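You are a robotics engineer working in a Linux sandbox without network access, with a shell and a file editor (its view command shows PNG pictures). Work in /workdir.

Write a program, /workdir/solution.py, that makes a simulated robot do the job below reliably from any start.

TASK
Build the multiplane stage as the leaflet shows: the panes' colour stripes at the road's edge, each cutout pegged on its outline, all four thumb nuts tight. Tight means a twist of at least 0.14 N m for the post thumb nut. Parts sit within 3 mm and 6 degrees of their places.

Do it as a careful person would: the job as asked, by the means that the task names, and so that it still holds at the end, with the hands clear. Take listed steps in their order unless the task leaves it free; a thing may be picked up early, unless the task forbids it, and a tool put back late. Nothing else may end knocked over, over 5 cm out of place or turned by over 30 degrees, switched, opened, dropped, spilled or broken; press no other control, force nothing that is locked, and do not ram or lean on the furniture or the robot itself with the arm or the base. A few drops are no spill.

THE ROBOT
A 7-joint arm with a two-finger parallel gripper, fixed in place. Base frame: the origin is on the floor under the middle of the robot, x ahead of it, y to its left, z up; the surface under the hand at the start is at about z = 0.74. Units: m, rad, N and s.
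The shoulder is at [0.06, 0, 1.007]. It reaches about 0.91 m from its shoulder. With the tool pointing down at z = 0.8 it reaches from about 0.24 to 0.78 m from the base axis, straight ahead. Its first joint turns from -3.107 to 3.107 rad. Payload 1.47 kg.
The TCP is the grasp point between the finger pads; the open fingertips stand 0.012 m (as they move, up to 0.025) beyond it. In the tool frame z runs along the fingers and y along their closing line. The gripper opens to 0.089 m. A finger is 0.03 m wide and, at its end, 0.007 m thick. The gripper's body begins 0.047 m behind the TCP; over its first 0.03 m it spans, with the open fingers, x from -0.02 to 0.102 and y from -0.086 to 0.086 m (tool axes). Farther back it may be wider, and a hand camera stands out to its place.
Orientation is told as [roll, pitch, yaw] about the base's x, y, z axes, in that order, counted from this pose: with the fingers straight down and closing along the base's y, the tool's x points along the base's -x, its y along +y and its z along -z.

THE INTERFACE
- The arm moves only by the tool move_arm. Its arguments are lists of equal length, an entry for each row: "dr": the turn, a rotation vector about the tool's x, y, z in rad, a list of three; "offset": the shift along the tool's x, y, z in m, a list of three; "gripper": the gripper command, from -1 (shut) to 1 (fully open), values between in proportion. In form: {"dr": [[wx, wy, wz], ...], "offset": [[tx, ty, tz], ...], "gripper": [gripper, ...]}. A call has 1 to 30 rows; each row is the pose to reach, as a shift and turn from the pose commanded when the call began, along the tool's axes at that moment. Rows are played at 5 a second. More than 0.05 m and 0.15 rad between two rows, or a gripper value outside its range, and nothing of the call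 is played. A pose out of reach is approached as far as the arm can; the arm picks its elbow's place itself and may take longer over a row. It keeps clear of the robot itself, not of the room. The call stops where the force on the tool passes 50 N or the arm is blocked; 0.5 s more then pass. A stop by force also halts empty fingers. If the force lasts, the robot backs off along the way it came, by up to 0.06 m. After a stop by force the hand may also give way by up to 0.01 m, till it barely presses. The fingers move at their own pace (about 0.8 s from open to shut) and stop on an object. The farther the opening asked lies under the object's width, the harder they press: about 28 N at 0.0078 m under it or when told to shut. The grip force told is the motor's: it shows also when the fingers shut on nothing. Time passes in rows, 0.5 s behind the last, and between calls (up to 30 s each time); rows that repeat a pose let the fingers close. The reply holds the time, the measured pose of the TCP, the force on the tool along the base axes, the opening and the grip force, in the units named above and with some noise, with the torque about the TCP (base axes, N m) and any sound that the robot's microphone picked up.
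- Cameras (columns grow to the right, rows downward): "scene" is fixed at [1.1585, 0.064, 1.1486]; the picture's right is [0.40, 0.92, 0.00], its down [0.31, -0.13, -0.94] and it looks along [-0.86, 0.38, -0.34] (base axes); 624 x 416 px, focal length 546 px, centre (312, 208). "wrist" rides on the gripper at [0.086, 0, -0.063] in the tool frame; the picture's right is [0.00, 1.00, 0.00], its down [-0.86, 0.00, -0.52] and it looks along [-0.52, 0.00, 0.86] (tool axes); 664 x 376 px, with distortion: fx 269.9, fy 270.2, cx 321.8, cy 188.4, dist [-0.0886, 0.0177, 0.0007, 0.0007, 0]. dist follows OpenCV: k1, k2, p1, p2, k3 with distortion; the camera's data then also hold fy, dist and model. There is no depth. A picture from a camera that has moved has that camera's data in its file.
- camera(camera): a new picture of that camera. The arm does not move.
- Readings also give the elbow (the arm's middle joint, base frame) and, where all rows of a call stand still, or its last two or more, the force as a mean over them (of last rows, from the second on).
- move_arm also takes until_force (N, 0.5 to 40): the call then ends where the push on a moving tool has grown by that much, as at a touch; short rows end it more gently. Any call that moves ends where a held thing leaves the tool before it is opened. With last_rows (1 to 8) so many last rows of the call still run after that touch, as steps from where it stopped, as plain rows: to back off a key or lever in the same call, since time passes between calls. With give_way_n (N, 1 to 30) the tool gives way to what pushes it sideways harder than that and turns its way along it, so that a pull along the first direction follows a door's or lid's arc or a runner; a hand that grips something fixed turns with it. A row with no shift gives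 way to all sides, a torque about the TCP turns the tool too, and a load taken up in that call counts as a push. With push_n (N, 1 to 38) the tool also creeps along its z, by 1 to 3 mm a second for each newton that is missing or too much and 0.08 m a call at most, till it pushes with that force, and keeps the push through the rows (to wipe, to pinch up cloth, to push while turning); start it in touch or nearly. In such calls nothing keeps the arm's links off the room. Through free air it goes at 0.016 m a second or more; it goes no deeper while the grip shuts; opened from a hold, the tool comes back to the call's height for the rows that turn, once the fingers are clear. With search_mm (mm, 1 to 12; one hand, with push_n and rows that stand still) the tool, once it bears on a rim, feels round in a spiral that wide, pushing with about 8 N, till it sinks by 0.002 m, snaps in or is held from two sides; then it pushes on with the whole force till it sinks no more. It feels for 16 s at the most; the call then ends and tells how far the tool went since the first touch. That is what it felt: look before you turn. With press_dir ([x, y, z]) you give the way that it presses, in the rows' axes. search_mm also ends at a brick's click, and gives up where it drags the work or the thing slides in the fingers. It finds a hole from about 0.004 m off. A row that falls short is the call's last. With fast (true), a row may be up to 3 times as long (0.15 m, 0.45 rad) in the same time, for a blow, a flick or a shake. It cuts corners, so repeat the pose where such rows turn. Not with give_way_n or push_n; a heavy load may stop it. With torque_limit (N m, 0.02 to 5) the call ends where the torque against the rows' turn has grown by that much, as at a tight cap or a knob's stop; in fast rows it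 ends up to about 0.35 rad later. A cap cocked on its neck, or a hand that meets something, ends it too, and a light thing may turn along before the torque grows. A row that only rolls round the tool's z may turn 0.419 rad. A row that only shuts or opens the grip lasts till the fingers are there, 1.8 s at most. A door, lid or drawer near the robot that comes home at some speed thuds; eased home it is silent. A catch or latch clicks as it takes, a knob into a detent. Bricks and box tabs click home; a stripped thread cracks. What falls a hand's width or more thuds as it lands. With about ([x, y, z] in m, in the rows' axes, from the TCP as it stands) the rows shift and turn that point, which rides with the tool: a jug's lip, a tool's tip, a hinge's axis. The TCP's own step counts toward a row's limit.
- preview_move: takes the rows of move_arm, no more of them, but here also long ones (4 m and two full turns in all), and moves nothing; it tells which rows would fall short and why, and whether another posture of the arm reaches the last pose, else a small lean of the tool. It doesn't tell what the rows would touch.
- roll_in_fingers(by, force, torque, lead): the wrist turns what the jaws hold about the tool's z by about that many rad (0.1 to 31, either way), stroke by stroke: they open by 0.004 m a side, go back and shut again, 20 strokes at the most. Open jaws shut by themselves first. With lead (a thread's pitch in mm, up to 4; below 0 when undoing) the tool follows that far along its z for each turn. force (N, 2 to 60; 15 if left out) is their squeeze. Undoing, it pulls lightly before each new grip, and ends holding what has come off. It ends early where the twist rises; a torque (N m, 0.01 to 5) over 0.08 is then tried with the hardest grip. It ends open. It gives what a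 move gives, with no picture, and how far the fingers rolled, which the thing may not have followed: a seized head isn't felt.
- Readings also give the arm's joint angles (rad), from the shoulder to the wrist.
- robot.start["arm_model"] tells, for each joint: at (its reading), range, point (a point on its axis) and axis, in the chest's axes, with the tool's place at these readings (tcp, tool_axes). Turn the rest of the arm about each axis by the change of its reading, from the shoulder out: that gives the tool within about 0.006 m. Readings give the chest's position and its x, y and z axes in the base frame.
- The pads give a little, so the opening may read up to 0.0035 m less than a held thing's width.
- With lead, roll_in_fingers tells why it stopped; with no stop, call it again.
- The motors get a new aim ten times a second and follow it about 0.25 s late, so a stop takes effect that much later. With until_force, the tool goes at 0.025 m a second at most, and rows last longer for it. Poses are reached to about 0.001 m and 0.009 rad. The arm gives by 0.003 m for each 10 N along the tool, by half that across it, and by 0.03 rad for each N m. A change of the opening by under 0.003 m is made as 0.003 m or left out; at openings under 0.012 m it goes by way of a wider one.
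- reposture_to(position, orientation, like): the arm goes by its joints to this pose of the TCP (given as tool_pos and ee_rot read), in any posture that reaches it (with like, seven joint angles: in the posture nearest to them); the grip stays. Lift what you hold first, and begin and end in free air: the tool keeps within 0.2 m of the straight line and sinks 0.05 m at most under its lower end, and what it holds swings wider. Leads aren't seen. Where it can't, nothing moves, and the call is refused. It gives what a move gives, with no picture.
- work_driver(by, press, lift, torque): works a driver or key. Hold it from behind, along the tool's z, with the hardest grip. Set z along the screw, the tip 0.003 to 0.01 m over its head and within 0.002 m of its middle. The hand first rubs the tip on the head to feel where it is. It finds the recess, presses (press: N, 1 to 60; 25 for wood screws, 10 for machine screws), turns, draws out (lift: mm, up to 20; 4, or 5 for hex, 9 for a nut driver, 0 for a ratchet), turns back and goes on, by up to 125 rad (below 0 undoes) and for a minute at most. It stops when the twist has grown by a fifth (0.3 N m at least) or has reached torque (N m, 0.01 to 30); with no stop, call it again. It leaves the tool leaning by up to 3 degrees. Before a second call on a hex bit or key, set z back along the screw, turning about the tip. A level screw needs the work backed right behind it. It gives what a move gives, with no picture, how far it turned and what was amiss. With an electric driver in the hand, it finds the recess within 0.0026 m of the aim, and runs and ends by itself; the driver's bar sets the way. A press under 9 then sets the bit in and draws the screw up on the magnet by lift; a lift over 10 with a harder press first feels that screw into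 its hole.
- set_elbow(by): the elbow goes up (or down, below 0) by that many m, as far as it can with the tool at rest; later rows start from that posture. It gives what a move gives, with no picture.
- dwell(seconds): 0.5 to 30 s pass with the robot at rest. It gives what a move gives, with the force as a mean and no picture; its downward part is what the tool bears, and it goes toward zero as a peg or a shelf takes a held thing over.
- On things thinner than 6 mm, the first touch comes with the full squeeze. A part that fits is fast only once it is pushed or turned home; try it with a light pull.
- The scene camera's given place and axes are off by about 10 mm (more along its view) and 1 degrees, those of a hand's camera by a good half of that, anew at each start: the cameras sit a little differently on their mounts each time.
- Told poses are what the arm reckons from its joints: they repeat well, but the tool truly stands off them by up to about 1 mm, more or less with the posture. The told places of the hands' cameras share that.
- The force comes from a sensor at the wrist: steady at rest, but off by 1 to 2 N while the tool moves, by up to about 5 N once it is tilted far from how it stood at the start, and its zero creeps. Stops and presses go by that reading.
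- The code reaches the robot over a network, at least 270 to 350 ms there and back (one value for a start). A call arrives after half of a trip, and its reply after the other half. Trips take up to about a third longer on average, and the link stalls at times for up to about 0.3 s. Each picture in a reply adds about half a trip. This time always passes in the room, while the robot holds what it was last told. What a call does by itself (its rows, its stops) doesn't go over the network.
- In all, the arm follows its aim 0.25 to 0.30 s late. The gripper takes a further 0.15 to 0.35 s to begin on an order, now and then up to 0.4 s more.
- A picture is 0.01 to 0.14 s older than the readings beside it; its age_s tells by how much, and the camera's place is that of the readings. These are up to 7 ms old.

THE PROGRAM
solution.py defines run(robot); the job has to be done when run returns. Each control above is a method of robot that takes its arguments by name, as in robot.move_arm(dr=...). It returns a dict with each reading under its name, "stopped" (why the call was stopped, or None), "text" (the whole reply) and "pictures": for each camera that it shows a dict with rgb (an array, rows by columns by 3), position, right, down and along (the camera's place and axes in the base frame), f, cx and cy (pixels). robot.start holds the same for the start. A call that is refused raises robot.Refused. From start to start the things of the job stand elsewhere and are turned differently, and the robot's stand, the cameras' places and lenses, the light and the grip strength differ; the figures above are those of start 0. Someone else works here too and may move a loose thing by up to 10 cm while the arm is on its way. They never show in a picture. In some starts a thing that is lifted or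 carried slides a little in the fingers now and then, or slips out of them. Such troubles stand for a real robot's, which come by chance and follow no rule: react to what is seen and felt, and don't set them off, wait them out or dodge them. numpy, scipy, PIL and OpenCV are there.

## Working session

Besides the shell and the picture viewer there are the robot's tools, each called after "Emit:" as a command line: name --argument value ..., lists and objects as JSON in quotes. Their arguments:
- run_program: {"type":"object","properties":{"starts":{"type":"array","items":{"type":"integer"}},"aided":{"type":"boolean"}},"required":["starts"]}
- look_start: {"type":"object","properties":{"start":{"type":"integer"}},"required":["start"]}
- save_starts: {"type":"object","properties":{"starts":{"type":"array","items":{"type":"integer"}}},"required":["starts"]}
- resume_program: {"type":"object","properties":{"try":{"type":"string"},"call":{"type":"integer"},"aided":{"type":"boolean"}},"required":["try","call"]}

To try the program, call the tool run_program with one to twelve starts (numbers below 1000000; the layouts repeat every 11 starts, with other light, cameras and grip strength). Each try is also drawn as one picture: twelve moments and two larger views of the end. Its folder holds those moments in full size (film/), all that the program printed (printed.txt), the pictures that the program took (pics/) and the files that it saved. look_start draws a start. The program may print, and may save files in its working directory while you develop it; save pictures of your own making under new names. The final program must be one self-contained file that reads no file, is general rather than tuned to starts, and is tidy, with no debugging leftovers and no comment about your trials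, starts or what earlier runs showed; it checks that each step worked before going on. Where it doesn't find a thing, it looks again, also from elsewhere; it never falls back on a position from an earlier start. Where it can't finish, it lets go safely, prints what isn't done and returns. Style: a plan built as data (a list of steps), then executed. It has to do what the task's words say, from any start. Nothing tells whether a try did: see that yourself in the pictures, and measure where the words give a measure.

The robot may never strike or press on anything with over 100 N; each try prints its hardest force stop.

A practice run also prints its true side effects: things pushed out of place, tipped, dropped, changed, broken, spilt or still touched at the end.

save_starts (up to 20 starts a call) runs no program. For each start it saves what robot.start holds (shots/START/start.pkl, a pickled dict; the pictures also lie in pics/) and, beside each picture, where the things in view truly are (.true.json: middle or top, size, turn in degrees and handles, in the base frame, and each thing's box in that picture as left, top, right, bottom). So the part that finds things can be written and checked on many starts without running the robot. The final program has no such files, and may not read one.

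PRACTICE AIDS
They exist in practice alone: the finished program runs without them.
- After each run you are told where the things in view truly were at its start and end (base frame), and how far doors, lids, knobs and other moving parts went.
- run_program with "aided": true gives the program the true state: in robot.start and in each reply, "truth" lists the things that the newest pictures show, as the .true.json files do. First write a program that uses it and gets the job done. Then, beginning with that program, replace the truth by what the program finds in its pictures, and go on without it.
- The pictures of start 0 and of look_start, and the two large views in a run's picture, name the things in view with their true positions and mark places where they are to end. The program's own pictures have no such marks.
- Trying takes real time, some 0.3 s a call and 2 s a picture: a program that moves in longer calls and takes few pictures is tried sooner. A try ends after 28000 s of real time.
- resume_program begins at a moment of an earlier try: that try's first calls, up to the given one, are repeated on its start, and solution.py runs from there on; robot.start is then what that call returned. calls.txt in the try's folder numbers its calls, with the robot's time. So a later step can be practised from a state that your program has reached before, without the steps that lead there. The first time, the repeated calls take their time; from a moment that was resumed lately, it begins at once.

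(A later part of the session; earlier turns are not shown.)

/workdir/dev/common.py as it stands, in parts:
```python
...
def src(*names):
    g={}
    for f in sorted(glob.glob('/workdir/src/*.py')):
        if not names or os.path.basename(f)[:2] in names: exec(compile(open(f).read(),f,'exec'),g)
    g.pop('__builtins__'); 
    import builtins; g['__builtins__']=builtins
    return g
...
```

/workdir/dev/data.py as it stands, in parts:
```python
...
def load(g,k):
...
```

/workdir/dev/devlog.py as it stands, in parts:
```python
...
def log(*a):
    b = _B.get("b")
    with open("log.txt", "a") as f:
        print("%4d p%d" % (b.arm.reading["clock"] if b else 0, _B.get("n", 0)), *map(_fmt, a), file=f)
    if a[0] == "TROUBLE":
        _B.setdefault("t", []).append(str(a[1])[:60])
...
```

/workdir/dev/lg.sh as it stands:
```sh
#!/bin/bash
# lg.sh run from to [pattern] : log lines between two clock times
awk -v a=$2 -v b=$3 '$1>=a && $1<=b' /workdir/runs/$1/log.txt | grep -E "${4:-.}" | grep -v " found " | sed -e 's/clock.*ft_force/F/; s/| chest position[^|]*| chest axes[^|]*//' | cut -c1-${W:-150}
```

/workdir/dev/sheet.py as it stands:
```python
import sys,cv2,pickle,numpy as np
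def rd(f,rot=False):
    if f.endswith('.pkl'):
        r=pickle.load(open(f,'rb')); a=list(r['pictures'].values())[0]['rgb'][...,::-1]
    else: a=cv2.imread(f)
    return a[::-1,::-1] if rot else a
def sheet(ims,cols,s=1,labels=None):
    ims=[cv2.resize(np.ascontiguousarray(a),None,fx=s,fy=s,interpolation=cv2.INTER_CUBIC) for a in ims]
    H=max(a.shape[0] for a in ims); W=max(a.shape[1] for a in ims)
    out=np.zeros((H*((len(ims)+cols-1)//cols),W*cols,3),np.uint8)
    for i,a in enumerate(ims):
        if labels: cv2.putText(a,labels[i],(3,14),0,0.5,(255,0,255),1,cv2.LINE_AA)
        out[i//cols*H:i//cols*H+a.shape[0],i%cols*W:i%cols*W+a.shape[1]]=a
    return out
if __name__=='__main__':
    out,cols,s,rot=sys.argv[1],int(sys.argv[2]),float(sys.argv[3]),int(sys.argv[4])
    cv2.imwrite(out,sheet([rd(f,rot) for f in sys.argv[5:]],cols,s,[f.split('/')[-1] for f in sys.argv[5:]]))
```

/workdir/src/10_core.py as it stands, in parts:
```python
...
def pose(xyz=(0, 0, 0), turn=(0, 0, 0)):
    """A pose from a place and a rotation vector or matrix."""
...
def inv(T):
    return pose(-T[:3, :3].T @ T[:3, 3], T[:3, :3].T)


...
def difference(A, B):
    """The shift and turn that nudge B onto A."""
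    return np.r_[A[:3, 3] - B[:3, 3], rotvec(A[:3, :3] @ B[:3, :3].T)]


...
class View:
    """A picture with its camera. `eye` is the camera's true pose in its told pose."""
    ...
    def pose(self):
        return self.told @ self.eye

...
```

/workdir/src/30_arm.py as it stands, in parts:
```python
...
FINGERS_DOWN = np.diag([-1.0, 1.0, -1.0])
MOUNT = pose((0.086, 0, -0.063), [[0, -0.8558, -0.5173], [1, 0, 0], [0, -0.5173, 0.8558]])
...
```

```bash
cd /workdir; F='TAKE|PUT DOWN|put down|TROUBLE|INSPECT|gripped|refit |approach|off aim|missing|gone|STEP'; echo == 67; W=135 dev/lg.sh 016_start67 90 1100 "$F" | head -75
```

```text
== 67
 120 p16 off aim [3.4 2.5 1.3 0.7 0.3 -0.2] : 120.5 | tool_pos: [0.7692, -0.1266, 0.9101] | ee_rot: [0.0, -0.265, 0.895] | ft_force: [-
 128 p17 refit thumb nut 0.686 0.831 0.831 [-0.1 -0.1 0.0 -1.0 -0.3 -0.4] tilt 0.058
 130 p18 refit thumb nut 0.637 0.774 0.715 [0.0 -0.1 0.2 -2.9 -1.5 -0.4] tilt 0.189
 137 p18 gripped 0 0.0203 [3.0 1.6 -0.3 1.8 -0.4 3.9]
 140 p18 TROUBLE the thumb nut was not gripped as meant
 192 p26 off aim [4.2 -0.8 0.3 1.4 2.0 -1.5] k: 192.0 | tool_pos: [0.7406, 0.2871, 0.8967] | ee_rot: [0.001, -0.26, -0.639] | ft_force:
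 199 p27 off aim [-4.8 1.9 -2.0 -2.8 1.5 3.7] 199.6 | tool_pos: [0.6884, 0.2782, 0.8974] | ee_rot: [0.002, 0.351, -2.727] | ft_force: [
 205 p28 INSPECT thumb nut 0.618 0.756 0 <114.0 65.3 3.2 y-13.2 t4.9>
 205 p28 missing []
 205 p28 TAKE thumb nut <117.0 -38.2 2.6 y-0.5 t0.0> g0,0/105 f1 l0 d10
 216 p28 off aim [2.0 3.9 2.9 3.4 -5.1 2.2] 216.9 | tool_pos: [0.7401, 0.2721, 0.9107] | ee_rot: [-0.005, -0.267, 1.461] | ft_force: [-
 219 p29 refit thumb nut 0.748 0.866 0.865 [-0.0 0.2 0.1 0.2 0.7 -0.2] tilt 0.0401
 222 p29 off aim [-3.0 -2.6 -1.3 1.0 1.6 -9.7] ck: 222.5 | tool_pos: [0.6694, 0.2187, 0.8193] | ee_rot: [-0.002, -0.002, 2.6] | ft_forc
 222 p30 refit first 0.254 0.417
 222 p30 refit thumb nut 0.254 0.417 0.0463 [0.0 -0.0 0.0 -0.3 0.3 -0.1] tilt 0.024
 222 p30 TROUBLE the thumb nut isn't where it was
 235 p32 off aim [1.0 -3.6 -2.2 -1.3 -4.4 3.9] 6 | tool_pos: [0.2975, 0.4065, 0.9731] | ee_rot: [0.004, 0.352, -2.353] | ft_force: [-0.
 277 p40 INSPECT thumb nut
 292 p41 off aim [0.5 4.5 2.0 -1.0 0.2 2.4] F: [0.0, 0.4, 0.1] | ft_torque: [-0.05, 0.01, 0.0] | opening: 0.0889 | grasp_force: 0.0 | j
 301 p42 off aim [-2.5 -4.7 -1.2 1.4 -4.9 0.6] ock: 301.2 | tool_pos: [0.6478, 0.2406, 0.8968] | ee_rot: [0.0, 0.356, -2.749] | ft_forc
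 305 p43 INSPECT thumb nut 0.636 0.777 0 <107.5 13.2 3.5 y11.2 t2.1>
 305 p43 missing []
 305 p43 TAKE thumb nut <-120.9 26.1 2.7 y-16.1 t0.0> g0,0/105 f1 l0 d10
 315 p43 off aim [4.8 -2.3 0.7 1.3 -1.5 -4.4] 15.8 | tool_pos: [0.672, 0.2891, 0.9088] | ee_rot: [0.002, -0.259, -0.655] | ft_force: [-
 323 p44 refit thumb nut 0.654 0.822 0.821 [-0.1 0.1 0.1 1.2 1.6 0.1] tilt 0.112
 325 p44 off aim [-6.2 4.3 -0.3 0.1 3.0 4.7] 325.7 | tool_pos: [0.544, 0.4388, 0.8201] | ee_rot: [0.001, -0.003, 2.341] | ft_force: [-0
 325 p45 refit thumb nut 0.588 0.747 0.696 [0.2 0.1 0.1 0.2 0.6 0.8] tilt 0.0345
 331 p45 gripped 0.0191 0.0203 [0.2 -0.1 0.2 2.5 1.2 2.1]
 335 p46 PUT DOWN <30.6 -161.5 3.5 y105.0 t0.0>
 344 p47 off aim [0.3 -4.8 0.2 -0.1 1.6 3.6] tool_pos: [0.5237, 0.1945, 0.8112] | ee_rot: [0.001, -0.002, -1.829] | ft_force: [-0.2, 0.
 350 p47 put down at -0.372
 368 p48 off aim [4.1 -0.1 0.4 1.6 0.6 -4.3] k: 368.1 | tool_pos: [0.5257, 0.1951, 0.9091] | ee_rot: [-0.002, -0.26, -2.752] | ft_force
 371 p49 off aim [-7.4 0.7 0.1 -0.9 -2.0 0.2] lock: 371.8 | tool_pos: [0.5208, 0.1953, 0.9086] | ee_rot: [0.0, -0.26, -2.749] | ft_forc
 377 p50 INSPECT thumb nut 0.599 0.72 0 <34.3 -163.6 3.3 y41.3 t2.8>
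 377 p50 TAKE thumb nut <113.9 65.1 2.8 y-13.2 t0.0> g0,0/59 f0 l30 d10
 388 p50 off aim [3.9 4.7 0.1 2.7 1.2 1.0] 388.2 | tool_pos: [0.5279, 0.2033, 0.9082] | ee_rot: [0.002, -0.266, 1.443] | ft_force: [-0.
 399 p51 refit thumb nut 0.701 0.893 0.893 [0.1 -0.2 0.1 -0.3 -0.3 -0.2] tilt 0.0236
 402 p52 refit thumb nut 0.687 0.88 0.865 [0.0 0.0 0.2 -1.0 -1.0 -0.5] tilt 0.0803
 409 p52 off aim [0.9 -4.2 -0.0 -1.6 -5.2 0.5] 865] | ee_rot: [0.007, 0.524, -1.537] | ft_force: [-0.1, -0.9, 2.7] | mean force: [-0.15
 409 p52 gripped 0 0.0203 [3.4 -0.5 0.8 4.2 1.8 3.0]
 412 p52 TROUBLE the thumb nut was not gripped as meant
 469 p62 INSPECT thumb nut 0.591 0.759 0 <106.3 82.5 3.0 y43.4 t5.7>
 469 p62 missing []
 469 p62 TAKE thumb nut <107.5 13.2 3.1 y11.2 t0.0> g0,0/75 f1 l0 d10 sh-8
 481 p62 off aim [-0.1 5.0 1.3 -0.7 0.2 -1.0] : 481.4 | tool_pos: [0.7342, 0.2875, 0.9095] | ee_rot: [-0.002, -0.262, 1.476] | ft_force
 488 p63 refit thumb nut 0.661 0.822 0.822 [0.2 -0.1 0.0 0.8 0.8 -0.1] tilt 0.0659
 491 p64 refit thumb nut 0.622 0.759 0.708 [0.2 0.0 0.1 2.0 1.3 -0.3] tilt 0.139
 497 p64 gripped 0.0209 0.0203 [0.3 -2.0 -2.1 5.0 0.2 -0.9]
 501 p65 PUT DOWN <189.6 -89.5 3.5 y75.0 t0.0>
 514 p66 put down at 0.449
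 528 p67 off aim [3.7 -4.9 0.9 2.1 0.9 2.1] 8.8 | tool_pos: [0.6844, 0.1309, 0.9094] | ee_rot: [0.005, -0.26, -0.838] | ft_force: [-0.3
 537 p68 off aim [-7.2 3.4 0.0 -4.7 0.8 3.2] 7.1 | tool_pos: [0.6718, 0.1336, 0.9083] | ee_rot: [0.005, -0.264, -2.931] | ft_force: [-0
 543 p69 INSPECT thumb nut 0.612 0.748 0 <190.8 -93.1 3.5 y64.1 t3.5>
 543 p69 TAKE thumb nut <106.3 82.5 3.0 y43.4 t0.0> g0,0/0 f0 l40 d10
 554 p69 off aim [5.3 3.1 0.1 0.4 1.8 -4.5] 554.7 | tool_pos: [0.6922, 0.1414, 0.9079] | ee_rot: [0.002, -0.265, 1.25] | ft_force: [-0.
 566 p70 refit thumb nut 0.675 0.833 0.834 [-0.1 0.5 0.0 0.2 0.1 -0.4] tilt 0.0163
 569 p71 refit thumb nut 0.648 0.816 0.798 [0.0 0.0 0.2 1.1 -0.4 -0.5] tilt 0.0694
 575 p71 gripped 0.0196 0.0203 [3.3 0.7 -0.6 2.7 -1.5 0.3]
 578 p71 off aim [-1.9 -2.2 -3.1 -0.5 1.6 -0.3] 8 | tool_pos: [0.7465, 0.3051, 0.9086] | ee_rot: [0.0, 0.7, -1.599] | ft_force: [-0.1, 
 578 p72 PUT DOWN <-146.4 -182.5 3.5 y-75.0 t0.0>
 595 p73 put down at -1.63
 617 p75 off aim [-2.5 -4.1 0.5 0.8 -2.4 1.0] 17.7 | tool_pos: [0.3763, 0.2974, 0.9091] | ee_rot: [0.002, -0.258, -2.386] | ft_force: [
 623 p76 INSPECT thumb nut 0.544 0.695 0 <-145.6 -182.0 3.3 y-78.3 t4.5>
 623 p76 STEP tall riser(74,0) 0.0704
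 623 p76 TAKE tall riser <271.2 -144.8 19.9 y-1.3 t0.0> g0,0/0 f0 l0 d13
 629 p76 off aim [6.2 1.0 0.8 -1.8 3.2 -0.8]  | tool_pos: [0.3959, 0.3044, 0.909] | ee_rot: [-0.001, -0.26, -0.293] | ft_force: [-0.4, 
 633 p77 refit tall riser 0.855 0.925 0.925 [-0.2 0.3 -0.0 2.8 -2.6 0.7] tilt 0.218
 635 p77 off aim [-5.0 0.1 -0.9 3.7 1.2 7.1]  635.7 | tool_pos: [0.7008, 0.0397, 0.8342] | ee_rot: [-0.004, 0.002, -2.375] | ft_force: 
 635 p78 refit tall riser 0.868 0.936 0.949 [0.0 -0.1 -0.2 3.8 -3.2 -0.2] tilt 0.287
 642 p78 gripped 0.018 0.018 [0.8 0.0 -0.9 1.9 -0.6 -10.0]
 668 p81 STEP tall riser(-74,0) 12
 668 p81 TAKE tall riser <430.5 -196.3 10.6 y-141.6 t0.0> g0,0/0 f0 l10 d16 sk15
 680 p82 refit tall riser 0.694 0.815 0.815 [0.2 -0.0 -0.1 -1.8 -0.4 -1.9] tilt 0.109
 683 p82 off aim [1.0 4.3 -1.1 -6.8 1.1 3.8] k: 683.1 | tool_pos: [0.7798, -0.0978, 0.824] | ee_rot: [0.0, 0.18, 1.719] | ft_force: [-0
 683 p83 refit tall riser 0.692 0.804 0.794 [0.0 0.1 -0.1 2.4 -4.2 -1.5] tilt 0.276
```

```bash
cd /workdir/dev; python - <<'E'
from common import *
g=src(); globals().update(g)
for f in sorted(glob.glob('/workdir/shots/*/start.pkl'),key=lambda f:int(f.split('/')[-2])):
    r=pickle.load(open(f,'rb')); T=pose(r["tool_pos"], Rotation.from_euler("xyz", r["ee_rot"]).as_matrix() @ FINGERS_DOWN)
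    v=View(r['pictures']['wrist']); print(f.split('/')[-2],np.round(difference(inv(T)@v.told,MOUNT)*1000,1),end='; ')
print()
for s in range(66,77):
    L=open(f'/workdir/runs/016_start{s}/log.txt').read().split('\n'); print(s,sum('off aim' in l for l in L),[l.split('[')[-1] for l in L if 'calibrate' in l][-1])
E
grep "off aim" ../runs/016_start67/log.txt | head -3 | cut -c1-420; ls ../runs/016_start67/ ../runs/016_start67/pics | head -14; cat ../runs/016_start67/pics/000_wrist.json
```

```text
0 [ 1.1 -0.4  0.3 -1.4  0.3 -0.2]; 1 [ 1.   0.3  0.2 -0.1  0.9  0.9]; 2 [-0.3  0.4  0.4  0.8 -1.2 -0.5]; 3 [-0.3  0.   0.   1.3  0.9 -0.4]; 4 [ 1.  -0.2  0.1  0.1  1.8 -0.8]; 5 [-0.1  0.7  0.4  0.1 -0.1 -0.9]; 6 [-0.5 -0.1  0.   2.5 -2.   0.1]; 7 [-0.2  0.8 -0.1 -0.   0.4  1.1]; 8 [-0.4 -0.  -0.3  1.2  0.7 -2.5]; 9 [ 0.8 -0.6 -0.1  1.1  0.2  1. ]; 10 [-0.5 -0.6  0.4 -1.  -1.8  1.3]; 
66 1 4.8 -4.4 18.7 15.5 -1.4 -2.9]
67 50 -4.4 4.5 -18.6 -6.1 -7.3 -3.3]
68 7 -2.3 5.5 0.2 -2.7 -4.3 -8.1]
69 3 3.9 1.0 1.1 18.3 -1.3 5.4]
70 0 -2.7 1.1 5.1 3.7 8.6 -0.2]
71 45 3.3 -3.1 10.5 6.2 2.5 -2.6]
72 1 6.5 -2.6 -8.2 6.3 -4.2 -6.9]
73 3 0.4 1.4 2.1 -0.1 6.9 0.1]
74 4 -2.8 6.9 7.3 -6.4 15.8 -3.9]
75 0 2.8 -2.7 -3.7 -2.3 -3.1 -3.5]
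76 0 0.8 0.6 -1.6 7.3 1.5 2.0]
  24 p4 off aim [-5.2 1.8 0.8 1.4 2.5 4.5] k: 24.1 | tool_pos: [0.6245, 0.3513, 0.9128] | ee_rot: [-0.002, -0.173, -1.824] | ft_force: [0.1, -0.2, 0.0] | ft_torque: [0.02, 0.01, 0.0] | opening: 0.0889 | grasp_force: 0.0 | joint angles: [0.515, 0.984, 0.223, 0.703, -0.29, 1.604, -0.654] | elbow: [0.2919, 0.1439, 1.126] | joints allow a turn about the tool's z 
  28 p5 off aim [1.4 -4.3 0.8 1.0 -3.4 -2.9] : 28.5 | tool_pos: [0.6496, 0.2793, 0.9057] | ee_rot: [0.006, 0.349, -1.044] | ft_force: [0.1, 0.6, 0.5] | ft_torque: [-0.1, -0.03, 0.02] | opening: 0.0889 | grasp_force: 0.1 | joint angles: [0.0, 0.82, 0.55, 1.157, -0.047, 1.283, -1.679] | elbow: [0.3051, 0.0269, 1.174] | joints allow a turn about the tool's z of: [
  76 p14 off aim [1.7 -3.1 1.9 0.7 3.6 0.1] ck: 76.0 | tool_pos: [0.7735, -0.0927, 0.8975] | ee_rot: [-0.002, -0.26, -1.199] | ft_force: [-0.1, -0.1, 0.0] | ft_torque: [0.01, 0.0, 0.01] | opening: 0.0889 | grasp_force: 0.0 | joint angles: [0.082, 0.939, -0.291, 0.911, 0.0, 1.199, -2.021] | elbow: [0.326, 0.0072, 1.14] | joints allow a turn about the tool's z o
../runs/016_start67/:
calls.txt
film
film.png
log.txt
meta.pkl
pics
printed.txt
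solution.py
truth.pkl

../runs/016_start67/pics:
000_scene.json
000_scene.png
{"position": [0.3783, 0.0405, 1.059], "right": [0.0014, 1.0, -0.0005], "down": [0.8564, -0.001, 0.5163], "along": [0.5163, -0.0012, -0.8564], "f": 269.9, "cx": 321.8, "cy": 188.4, "fy": 270.2, "dist": [-0.0886, 0.0177, 0.0007, 0.0007, 0], "model": "radial", "age_s": 0.03}
```

Emit:
save_starts --starts '[67,71,74]'

```text
shots/67: start.pkl, pics/000_scene.true.json, pics/000_wrist.true.json
shots/71: start.pkl, pics/000_scene.true.json, pics/000_wrist.true.json
shots/74: start.pkl, pics/000_scene.true.json, pics/000_wrist.true.json
```

```bash
cd /workdir/dev; python - <<'E'
from common import *
g=src(); globals().update(g)
for s in (67,71,74):
    r=pickle.load(open(f'/workdir/shots/{s}/start.pkl','rb')); T=pose(r["tool_pos"], Rotation.from_euler("xyz", r["ee_rot"]).as_matrix() @ FINGERS_DOWN)
    v=View(r['pictures']['wrist']); print(s,np.round(difference(inv(T)@v.told,MOUNT)*1000,1),v.focal,v.centre,v.lens, r['tool_pos'])
print([k for k in r]); print(r['text'][:900])
E
cd ..; grep "off aim" runs/016_start71/log.txt | head -12 | cut -c1-200; grep -c . runs/016_start71/log.txt;  grep "off aim" runs/016_start67/log.txt | sed -n 4,12p | sed 's/.*joint angles/q/; s/| elbow.*//' 
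```

```text
67 [-3.6  0.4  4.9  0.5  1.2 -0.6] [269.9 270.2] [321.3 187.9] [-0.0886  0.0177  0.0007  0.0007  0.    ] [0.4607, 0.0399, 1.0009]
71 [-1.1  0.2 -0.  -0.   0.4  0.6] [269.9 270.2] [321.3 187.9] [-0.0886  0.0177  0.0007  0.0007  0.    ] [0.418, 0.288, 1.0954]
74 [-0.2  0.6  0.   0.6  0.8  1.1] [269.9 270.2] [321.3 187.9] [-0.0886  0.0177  0.0007  0.0007  0.    ] [0.446, -0.2142, 1.0092]
['stopped', 'text', 'clock', 'tool_pos', 'ee_rot', 'ft_force', 'ft_torque', 'opening', 'grasp_force', 'joint angles', 'elbow', 'chest position', 'chest axes', 'pictures', 'arm_model']
clock: 0.0
tool_pos: [0.446, -0.2142, 1.0092]
ee_rot: [0.0, 0.0, 0.0]
ft_force: [0.0, 0.0, 0.0]
ft_torque: [0.0, 0.0, 0.0]
opening: 0.0889
grasp_force: 0.2
joint angles: [-0.648, -0.12, 0.133, 2.051, 0.017, 1.211, 2.621]
elbow: [0.077, -0.0039, 1.3041]
chest position: [-0.0001, -0.0001, 1.0069]
chest axes: [[1.0, 0.0, 0.0], [0.0, 1.0, 0.0], [0.0, 0.0, 1.0]]
 649 p84 off aim [0.8 -0.9 11.3 -5.7 2.0 -1.2] 0.01] | opening: 0.0228 | grasp_force: 0.1 | joint angles: [2.759, -0.089, -0.679, 2.571, -0.243, 0.716, 0.463] | elbow: [0.0591, 0.0358, 1.302] | out of
 655 p84 off aim [2.4 -10.5 -1.0 201.9 47.8 27.7] .0] | opening: 0.0228 | grasp_force: 0.0 | joint angles: [2.663, -0.143, -0.571, 2.325, -0.159, 1.134, 0.38] | elbow: [0.071, 0.0261, 1.303] | out of 
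 656 p84 off aim [2.5 -10.7 -1.1 203.8 48.2 27.7] 0] | opening: 0.0228 | grasp_force: 0.1 | joint angles: [2.663, -0.143, -0.569, 2.327, -0.159, 1.134, 0.382] | elbow: [0.071, 0.0261, 1.303] | out of 
1004 p125 off aim [0.8 1.7 5.8 8.0 -6.5 1.2]  [-0.241, 0.69, 2.716] | ft_force: [0.4, 0.2, 7.3] | mean force: [-0.3, 0.31, 5.0] | ft_torque: [-0.02, -0.03, -0.12] | opening: 0.0192 | grasp_force: 27.9
1005 p125 off aim [-1.5 -0.5 -5.4 -2.5 7.7 0.6] 6 | tool_pos: [0.7915, 0.3944, 0.7804] | ee_rot: [-0.234, 0.684, 2.721] | ft_force: [-1.0, 0.3, 3.6] | ft_torque: [-0.02, 0.0, -0.06] | opening: 0.0189 
1057 p127 off aim [-72.7 -63.3 13.1 2.7 2.9 -0.8] ue: [0.14, 0.04, 0.02] | opening: 0.0183 | grasp_force: 27.8 | joint angles: [0.738, 1.454, -0.201, 0.326, -0.621, 1.4, 1.93] | elbow: [0.287, 0.1921,
1081 p127 off aim [-72.2 -62.0 11.9 3.5 0.9 3.4] [0.09, 0.04, 0.01] | opening: 0.0183 | grasp_force: 28.5 | joint angles: [0.754, 1.428, -0.265, 0.382, -0.562, 1.368, 1.936] | elbow: [0.2861, 0.1939, 
1107 p127 off aim [-72.4 -63.2 11.7 2.7 2.9 1.2]  [0.08, 0.04, 0.01] | opening: 0.0183 | grasp_force: 28.3 | joint angles: [0.756, 1.445, -0.293, 0.354, -0.532, 1.377, 1.923] | elbow: [0.2868, 0.1918,
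1132 p127 off aim [-72.0 -63.3 12.6 -4.4 -3.7 -0.2]  [0.14, 0.03, 0.05] | opening: 0.0183 | grasp_force: 27.6 | joint angles: [0.768, 1.417, -0.309, 0.41, -0.527, 1.354, 1.937] | elbow: [0.2851, 0.195
1159 p127 off aim [-72.7 -62.4 12.7 1.3 0.8 0.7] ue: [0.13, 0.06, 0.03] | opening: 0.018 | grasp_force: 27.9 | joint angles: [0.763, 1.438, -0.326, 0.368, -0.501, 1.37, 1.922] | elbow: [0.286, 0.1929,
1184 p127 off aim [-71.8 -63.8 12.0 1.3 0.8 0.7]  [0.12, 0.04, 0.03] | opening: 0.018 | grasp_force: 27.9 | joint angles: [0.777, 1.401, -0.347, 0.443, -0.483, 1.335, 1.932] | elbow: [0.2839, 0.1961, 
1209 p127 off aim [-72.3 -63.2 11.9 0.8 2.2 1.2] ue: [0.1, 0.02, 0.03] | opening: 0.018 | grasp_force: 28.1 | joint angles: [0.766, 1.449, -0.361, 0.354, -0.464, 1.372, 1.913] | elbow: [0.287, 0.1916,
411
q: [0.304, 0.59, -0.543, 1.649, 0.457, 0.653, -0.276] 
q: [0.03, 1.011, -0.667, 0.84, 0.822, 1.377, 1.749] 
q: [0.421, 1.08, 0.148, 0.634, -0.375, 1.33, -1.95] 
q: [0.459, 0.569, -0.051, 1.58, 0.04, 0.642, -0.023] 
q: [0.391, 1.033, -0.23, 0.688, 0.454, 1.344, 1.878] 
q: [0.49, 0.773, -0.209, 1.367, 0.175, 1.019, 0.789] 
q: [0.845, -0.22, 0.222, 2.368, -0.084, 0.651, 0.337] 
q: [0.223, 0.719, 0.099, 1.26, 0.197, 1.066, 1.906] 
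q: [0.03, 0.433, 0.394, 1.84, -0.29, 0.559, 0.188] 
```

```bash
cd /workdir; ls runs | tr '\n' ' ' | cut -c1-600; ls runs/001*/ runs/002*/ | head -30 | tr '\n' ' '
```

```text
002_start0 003_start0 004_start4 005_start4 006_start4 007_start4 008_start11 008_start12 008_start13 008_start14 008_start15 008_start16 008_start17 008_start18 008_start19 008_start20 008_start21 009_start22 009_start23 009_start24 009_start25 009_start26 009_start27 009_start28 009_start29 009_start30 009_start31 009_start32 010_start33 010_start37 011_start33 012_start33 013_start44 013_start46 013_start48 013_start49 014_start55 014_start56 014_start57 014_start58 014_start59 014_start60 014_start61 014_start62 014_start63 014_start64 014_start65 015_start66 015_start67 015_start68 015_st
runs/002_start0/: calls.txt film film.png leaf0.pkl pics printed.txt solution.py ls: cannot access 'runs/001*/': No such file or directory
```

Emit:
save_starts --starts '[66,68,69,70,72,73,75,76,77,78,79,80,81,82,83,84,85,86,87,88]'

```text
shots/66: start.pkl, pics/000_scene.true.json, pics/000_wrist.true.json
shots/68: start.pkl, pics/000_scene.true.json, pics/000_wrist.true.json
shots/69: start.pkl, pics/000_scene.true.json, pics/000_wrist.true.json
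shots/70: start.pkl, pics/000_scene.true.json, pics/000_wrist.true.json
shots/72: start.pkl, pics/000_scene.true.json, pics/000_wrist.true.json
shots/73: start.pkl, pics/000_scene.true.json, pics/000_wrist.true.json
shots/75: start.pkl, pics/000_scene.true.json, pics/000_wrist.true.json
shots/76: start.pkl, pics/000_scene.true.json, pics/000_wrist.true.json
shots/77: start.pkl, pics/000_scene.true.json, pics/000_wrist.true.json
shots/78: start.pkl, pics/000_scene.true.json, pics/000_wrist.true.json
shots/79: start.pkl, pics/000_scene.true.json, pics/000_wrist.true.json
shots/80: start.pkl, pics/000_scene.true.json, pics/000_wrist.true.json
shots/81: start.pkl, pics/000_scene.true.json, pics/000_wrist.true.json
shots/82: start.pkl, pics/000_scene.true.json, pics/000_wrist.true.json
shots/83: start.pkl, pics/000_scene.true.json, pics/000_wrist.true.json
shots/84: start.pkl, pics/000_scene.true.json, pics/000_wrist.true.json
shots/85: start.pkl, pics/000_scene.true.json, pics/000_wrist.true.json
shots/86: start.pkl, pics/000_scene.true.json, pics/000_wrist.true.json
shots/87: start.pkl, pics/000_scene.true.json, pics/000_wrist.true.json
shots/88: start.pkl, pics/000_scene.true.json, pics/000_wrist.true.json
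```

```bash
cd /workdir; ls; wc -l src/*; cat NOTES* | head -100
```

```text
dev
pics
runs
shots
solution.py
src
start0
tmp
   301 src/10_core.py
   263 src/20_shapes.py
    37 src/22_plan.py
   102 src/25_search.py
   112 src/27_judge.py
   250 src/30_arm.py
   142 src/40_world.py
   255 src/50_grips.py
   253 src/60_scout.py
   387 src/70_build.py
  2102 total
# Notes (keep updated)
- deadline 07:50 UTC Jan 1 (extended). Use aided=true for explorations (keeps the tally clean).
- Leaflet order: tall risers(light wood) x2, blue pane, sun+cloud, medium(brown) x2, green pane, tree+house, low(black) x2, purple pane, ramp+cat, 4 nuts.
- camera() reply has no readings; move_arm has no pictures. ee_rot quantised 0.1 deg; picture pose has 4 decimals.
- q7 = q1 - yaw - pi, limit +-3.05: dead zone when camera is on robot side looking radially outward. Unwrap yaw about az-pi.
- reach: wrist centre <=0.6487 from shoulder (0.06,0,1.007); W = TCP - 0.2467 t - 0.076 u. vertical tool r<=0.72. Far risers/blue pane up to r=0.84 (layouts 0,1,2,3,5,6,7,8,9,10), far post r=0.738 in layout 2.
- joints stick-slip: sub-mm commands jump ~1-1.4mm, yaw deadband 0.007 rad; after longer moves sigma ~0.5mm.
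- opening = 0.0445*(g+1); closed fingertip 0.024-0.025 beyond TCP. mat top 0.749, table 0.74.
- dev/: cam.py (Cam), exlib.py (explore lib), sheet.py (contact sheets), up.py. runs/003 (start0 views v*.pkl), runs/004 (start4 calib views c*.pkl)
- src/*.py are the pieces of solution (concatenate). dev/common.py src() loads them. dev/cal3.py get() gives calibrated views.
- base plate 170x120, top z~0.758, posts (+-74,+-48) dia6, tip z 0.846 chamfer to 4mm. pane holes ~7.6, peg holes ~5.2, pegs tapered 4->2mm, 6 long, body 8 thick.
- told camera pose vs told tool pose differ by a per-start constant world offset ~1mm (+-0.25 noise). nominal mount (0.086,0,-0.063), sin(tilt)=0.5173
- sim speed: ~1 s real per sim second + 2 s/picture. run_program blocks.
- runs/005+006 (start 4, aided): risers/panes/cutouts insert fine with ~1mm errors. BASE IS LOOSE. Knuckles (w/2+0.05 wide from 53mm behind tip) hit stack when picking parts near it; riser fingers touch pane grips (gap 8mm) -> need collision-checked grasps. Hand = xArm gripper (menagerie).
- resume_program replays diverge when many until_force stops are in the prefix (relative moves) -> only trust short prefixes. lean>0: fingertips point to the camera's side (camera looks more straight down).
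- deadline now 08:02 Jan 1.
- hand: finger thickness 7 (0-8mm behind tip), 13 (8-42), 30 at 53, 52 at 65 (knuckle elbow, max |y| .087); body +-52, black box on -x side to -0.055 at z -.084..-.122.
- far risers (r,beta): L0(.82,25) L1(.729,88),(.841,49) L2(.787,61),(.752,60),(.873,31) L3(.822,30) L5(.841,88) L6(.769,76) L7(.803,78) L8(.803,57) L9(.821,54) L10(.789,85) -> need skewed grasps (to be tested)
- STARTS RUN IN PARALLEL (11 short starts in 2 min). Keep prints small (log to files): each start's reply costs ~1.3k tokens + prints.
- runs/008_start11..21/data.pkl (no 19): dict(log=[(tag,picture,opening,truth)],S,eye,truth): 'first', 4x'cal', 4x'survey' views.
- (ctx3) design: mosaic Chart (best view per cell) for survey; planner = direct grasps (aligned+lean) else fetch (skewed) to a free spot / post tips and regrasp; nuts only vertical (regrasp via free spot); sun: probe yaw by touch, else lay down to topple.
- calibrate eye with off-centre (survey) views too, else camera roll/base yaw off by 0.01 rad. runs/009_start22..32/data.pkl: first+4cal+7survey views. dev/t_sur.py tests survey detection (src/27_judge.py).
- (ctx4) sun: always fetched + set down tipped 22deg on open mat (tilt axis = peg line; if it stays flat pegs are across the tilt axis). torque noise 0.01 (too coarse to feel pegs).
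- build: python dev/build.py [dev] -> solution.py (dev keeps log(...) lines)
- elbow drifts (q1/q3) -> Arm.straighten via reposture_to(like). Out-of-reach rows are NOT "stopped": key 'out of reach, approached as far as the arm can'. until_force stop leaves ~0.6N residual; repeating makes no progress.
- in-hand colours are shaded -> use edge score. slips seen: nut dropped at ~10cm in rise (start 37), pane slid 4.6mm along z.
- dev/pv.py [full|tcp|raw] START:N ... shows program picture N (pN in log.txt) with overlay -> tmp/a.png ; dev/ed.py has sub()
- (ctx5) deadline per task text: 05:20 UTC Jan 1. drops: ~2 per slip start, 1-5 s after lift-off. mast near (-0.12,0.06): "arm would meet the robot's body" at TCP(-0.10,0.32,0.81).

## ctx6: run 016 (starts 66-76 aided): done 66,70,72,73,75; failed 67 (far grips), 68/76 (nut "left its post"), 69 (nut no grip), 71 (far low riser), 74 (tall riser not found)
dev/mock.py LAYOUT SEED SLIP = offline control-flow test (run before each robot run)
```

```bash
cd /workdir; cat src/30_arm.py
```

```text
# ---------------------------------------------------------------- the arm

FINGERS_DOWN = np.diag([-1.0, 1.0, -1.0])
MOUNT = pose((0.086, 0, -0.063), [[0, -0.8558, -0.5173], [1, 0, 0], [0, -0.5173, 0.8558]])
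SHOULDER = np.array([0.06, 0.0, 1.007])
UPPER_ARM, FOREARM, FOREARM_DROOP, WRIST_OFFSET, HAND_LENGTH = 0.2976, 0.3511, 12.8 * DEG, 0.076, 0.2467
FULL_OPENING, FINGER_WIDTH = 0.089, 0.030
# A finger's thickness between two distances from its tip, and the corners of the gripper's parts, in mm.
FINGER_PROFILE = np.array([(7, 0, 5), (10, 5, 10), (14, 10, 24), (18, 24, 36), (22, 36, 45), (28, 45, 52),
                           (40, 52, 59), (53, 59, 110)]) * MM
BODY_BOXES = np.array([((-22, -53, -80), (22, 53, -46)), ((-32, -53, -100), (32, 53, -62)),
                       ((-58, -20, -125), (0, 20, -80)), ((-42, -53, -290), (42, 53, -100)),
                       ((66, -20, -100), (112, 20, -50)), ((30, -8, -145), (95, 8, -75))]) * MM
FELL_SHORT = "the arm fell short"


class Trouble(Exception):
    """A step did not come off."""


class Rethink(Trouble):
    """A step has to be planned anew, though nothing has been touched."""


def tool_axes(yaw, lean=0.0, roll=0.0):
    """Fingers down at this yaw, leaning towards the camera's side, and rolled towards one finger."""
    return Rotation.from_euler("yxz", (lean, roll, yaw)).as_matrix() @ FINGERS_DOWN


def tool_yaw(T):
    return yaw_of(T[:3, :3] @ FINGERS_DOWN)


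def bearing(point):
    return np.arctan2(point[1] - SHOULDER[1], point[0] - SHOULDER[0])


def tip_reach(opening):
    """How far the fingertips stand beyond the TCP."""
    return np.sqrt(0.056 ** 2 - ((opening - 0.017) / 2) ** 2) - 0.0313


def wrist_pose(T):
    """The reach to spare for a tool pose, and about where the last joint then stands."""
    flange = T[:3, 3] - HAND_LENGTH * T[:3, 2] - SHOULDER
    outward = unit(flange - (flange @ T[:3, 2]) * T[:3, 2])
    spare = UPPER_ARM + FOREARM - np.linalg.norm(flange - WRIST_OFFSET * outward)
    return spare, np.arctan2(-outward @ T[:3, 1], outward @ T[:3, 0])


def wrist_swing(T):
    """About how far the forearm has to roll for a tool pose, with the elbow up."""
    flange = T[:3, 3] - HAND_LENGTH * T[:3, 2] - SHOULDER
    wrist = flange - WRIST_OFFSET * unit(flange - (flange @ T[:3, 2]) * T[:3, 2])
    span, ahead = np.linalg.norm(wrist), unit(wrist * (1, 1, 0))
    pitch = (np.arcsin(wrist[2] / span) - FOREARM_DROOP
             - np.arccos(np.clip((span ** 2 + FOREARM ** 2 - UPPER_ARM ** 2) / (2 * span * FOREARM), -1, 1)))
    return abs(np.arctan2(T[:3, 2] @ np.cross(UP, ahead), T[:3, 2] @ (np.sin(pitch) * ahead - np.cos(pitch) * UP)))


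def can_reach(T, spare=0.004, twist=2.5):
    left, angle = wrist_pose(T)
    return left >= spare and abs(angle) <= twist


def drawn_in(T, spare=0.006):
    """The pose, shifted towards the robot as far as is needed to reach it."""
    for _ in range(4):
        missing = spare - wrist_pose(T)[0]
        if missing > 0:
            towards = unit((T[:3, 3] - HAND_LENGTH * T[:3, 2] - SHOULDER) * (1, 1, 0))
            T = nudged(T, -missing * towards)
    return T


def unwound_yaw(T):
    """The tool's yaw, counted so that it changes evenly within the range of the last joint."""
    middle = bearing(T[:3, 3] - HAND_LENGTH * T[:3, 2]) - np.pi
    return middle + wrap(tool_yaw(T) - middle)


def finger_boxes(opening):
    """The fingers as boxes in the tool's frame."""
    thickness, start, end = FINGER_PROFILE.T
    tip, inner, half = tip_reach(opening), np.full(len(start), opening / 2), np.full(len(start), FINGER_WIDTH / 2)
    outer = np.minimum(inner + thickness, 0.087)
    return np.vstack([np.stack([np.c_[-half, low, tip - end], np.c_[half, high, tip - start]], 1)
                      for low, high in ((inner, outer), (-outer, -inner))])


def hand_boxes(opening):
    return np.vstack([finger_boxes(opening), BODY_BOXES])


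def upward(T):
    """The way up within the plane of the pads."""
    return unit(UP - T[2, 1] * T[:3, 1])


def lowest(T, boxes):
    """The height of the lowest corner of boxes that ride with the pose."""
    return T[2, 3] + (boxes * T[2, :3]).min(1).sum(1).min()


def overlook(point, yaw, lean, distance):
    """A tool pose whose camera sees the point from this far, clear of the fingers."""
    for yaw, lean in [(yaw, lean)] + [(bearing(point) - np.pi, more * DEG) for more in (20, 30, 40, 50)]:
        axes = tool_axes(yaw, lean)
        T = pose(point - axes @ apply(MOUNT, distance * unit((0, -0.17, 1))), axes)
        if can_reach(T, spare=-0.03):
            break
    return drawn_in(T)


def between(A, B, pivot=(0, 0, 0), step=0.04, turn=0.13):
    """Tool poses from A to B. The pivot, a point that rides with the tool, goes straight."""
    yaw_a, yaw_b = unwound_yaw(A), unwound_yaw(B)
    lean_a, lean_b = (flat(0, 0, 0, -yaw)[:3, :3] @ T[:3, :3] for yaw, T in ((yaw_a, A), (yaw_b, B)))
    tilt, start, end = rotvec(lean_a.T @ lean_b), apply(A, pivot), apply(B, pivot)
    angle = np.hypot(yaw_b - yaw_a, np.linalg.norm(tilt))
    count = int(max(1, np.ceil((np.linalg.norm(end - start) + angle * np.linalg.norm(pivot)) / step),
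                    np.ceil(angle / turn)))
    poses = []
    for share in np.arange(1, count) / count:
        axes = flat(0, 0, 0, yaw_a + share * (yaw_b - yaw_a))[:3, :3] @ lean_a @ pose(turn=share * tilt)[:3, :3]
        poses.append(pose(start + share * (end - start) - axes @ pivot, axes))
    return poses + [B]


class Arm:
    """Moves by poses in the base frame, and keeps track of the pose last commanded."""

    def __init__(self, robot):
        self.robot, self.reading = robot, robot.start
        self.eye, self.gain, self.bias = np.eye(4), 1.0, np.zeros(6)
        self.width = FULL_OPENING
        self.first_view = self.look()
        self.aim = self.T

    @property
    def told(self):
        return pose(self.reading["tool_pos"], Rotation.from_euler("xyz", self.reading["ee_rot"]).as_matrix() @ FINGERS_DOWN)

    @property
    def T(self):
        return nudged(self.told, self.bias[:3], self.bias[3:])

    @property
    def opening(self):
        return self.reading["opening"]

    def view_of(self, picture):
        view = View(picture, self.eye)
        view.image, view.tool = view.image * self.gain, view.told @ inv(MOUNT)
        self.bias = difference(view.tool, self.told)
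        return view.hidden_by(view.tool, np.vstack([finger_boxes(self.opening + MM), BODY_BOXES[:1]]))

    def look(self):
        return self.view_of(self.robot.camera(camera="wrist")["pictures"]["wrist"])

    def adopt(self, reply):
        """Takes over the reply of a call that moved the tool by itself."""
        self.reading = reply
        self.aim = self.T
        return reply

    def play(self, poses, **options):
        """One call that plays the poses as rows."""
        rows = [inv(self.aim) @ T for T in poses]
        grip = float(np.clip(2 * self.width / FULL_OPENING - 1, -1, 1))
        self.reading = self.robot.move_arm(dr=[rotvec(row).tolist() for row in rows],
                                           offset=[row[:3, 3].tolist() for row in rows],
                                           gripper=[grip] * len(rows), **options)
        start, self.aim = self.aim, poses[-1]
        way = self.aim[:3, 3] - start[:3, 3]
        if self.reading["stopped"]:
            self.aim = nudged(start, unit(way) * (unit(way) @ (self.T[:3, 3] - start[:3, 3])))
        error = difference(self.T, self.aim)
        if np.linalg.norm(error[:3]) > 4 * MM or np.linalg.norm(error[3:]) > 0.025:
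            log("off aim", error * 1000, self.reading["text"][-420:-120])
            self.aim = self.T
            return self.reading["stopped"] or (FELL_SHORT if "out of reach" in self.reading["text"] else None)
        if not options and np.linalg.norm(way) > 0.03:
            self.aim = nudged(self.aim, 0.2 * error[:3], 0.2 * error[3:])
        return self.reading["stopped"]

    def follow(self, poses, **options):
        """Goes through closely spaced poses; returns why it was stopped, or None."""
        while poses:
            poses = between(self.aim, poses[0], step=0.049, turn=0.148) + poses[1:]
            stop = self.play(poses[:24], **options)
            if stop:
                return stop
            poses = poses[24:]
        return None

    def unwind(self):
        """Rolls the hand till its last joint stands in the middle of its range."""
        angle = self.reading["joint angles"][6]
        count = int(abs(angle) / 0.3) + 1
        self.play([self.aim @ flat(0, 0, 0, -angle * k / count) for k in range(1, count + 1)])

    def straighten(self):
        """Brings the elbow back over the line to the hand if it has drifted aside. The hand has to be in free air."""
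        q, T = self.reading["joint angles"], self.T
        heading = bearing(T[:3, 3] - HAND_LENGTH * T[:3, 2])
        if max(abs(q[0] - heading), abs(q[2])) > 0.7:
            like = [float(angle) for angle in (heading, q[1] * np.cos(q[2]), 0, q[3], 0, q[5], wrist_pose(T)[1])]
            self.move(drawn_in(raised(self.aim, 0.03)))
            try:
                self.adopt(self.robot.reposture_to(position=self.reading["tool_pos"], orientation=self.reading["ee_rot"], like=like))
            except self.robot.Refused:
                self.adopt(self.robot.set_elbow(by=0.2))
            log("straightened", q, self.reading["joint angles"], self.reading["stopped"])

    def move(self, *goals, pivot=(0, 0, 0), step=0.04, **options):
        """Goes through the goals in straight lines, drawing in what lies out of reach between them."""
        poses = [self.aim]
        for goal in goals:
            leg = between(poses[-1], goal, pivot, step)
            for T in [drawn_in(T, 0.002) for T in leg[:-1]] + [goal]:
                poses += between(poses[-1], T, step=0.049, turn=0.148)
        return self.follow(poses[1:], **options)

    def slide(self, shift, force, step):
        """Shifts the tool slowly; tells whether it met something on the way."""
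        count = int(np.ceil(np.linalg.norm(shift) / step))
        poses = [nudged(self.aim, np.asarray(shift) * k / count) for k in range(1, count + 1)]
        return self.follow(poses, until_force=force) is not None

    def set_opening(self, width):
        self.width = width
        self.follow([self.aim] * 2)

    def wait(self):
        self.reading = self.robot.dwell(seconds=0.5)

    def settle(self, goal, points, tolerance=0.45 * MM, tries=6):
        """Brings the points, which ride with the tool, sideways onto their places for the goal pose.
        The joints stick over short ways, so each correction is run up to from above."""
        for _ in range(tries):
            error = np.linalg.norm((apply(self.T, points) - apply(goal, points))[:, :2], axis=1).max()
            if error < tolerance and abs(self.T[2, 3] - goal[2, 3]) < 1.5 * MM:
                break
            miss, offset = difference(goal, self.T), difference(self.aim, self.T)
            aim = nudged(self.aim, miss[:3] - 0.4 * offset[:3], miss[3:] - 0.4 * offset[3:])
            self.move(nudged(aim, (0, 0, 3 * MM), (0, 0, 0.012)), aim)
        return error
```

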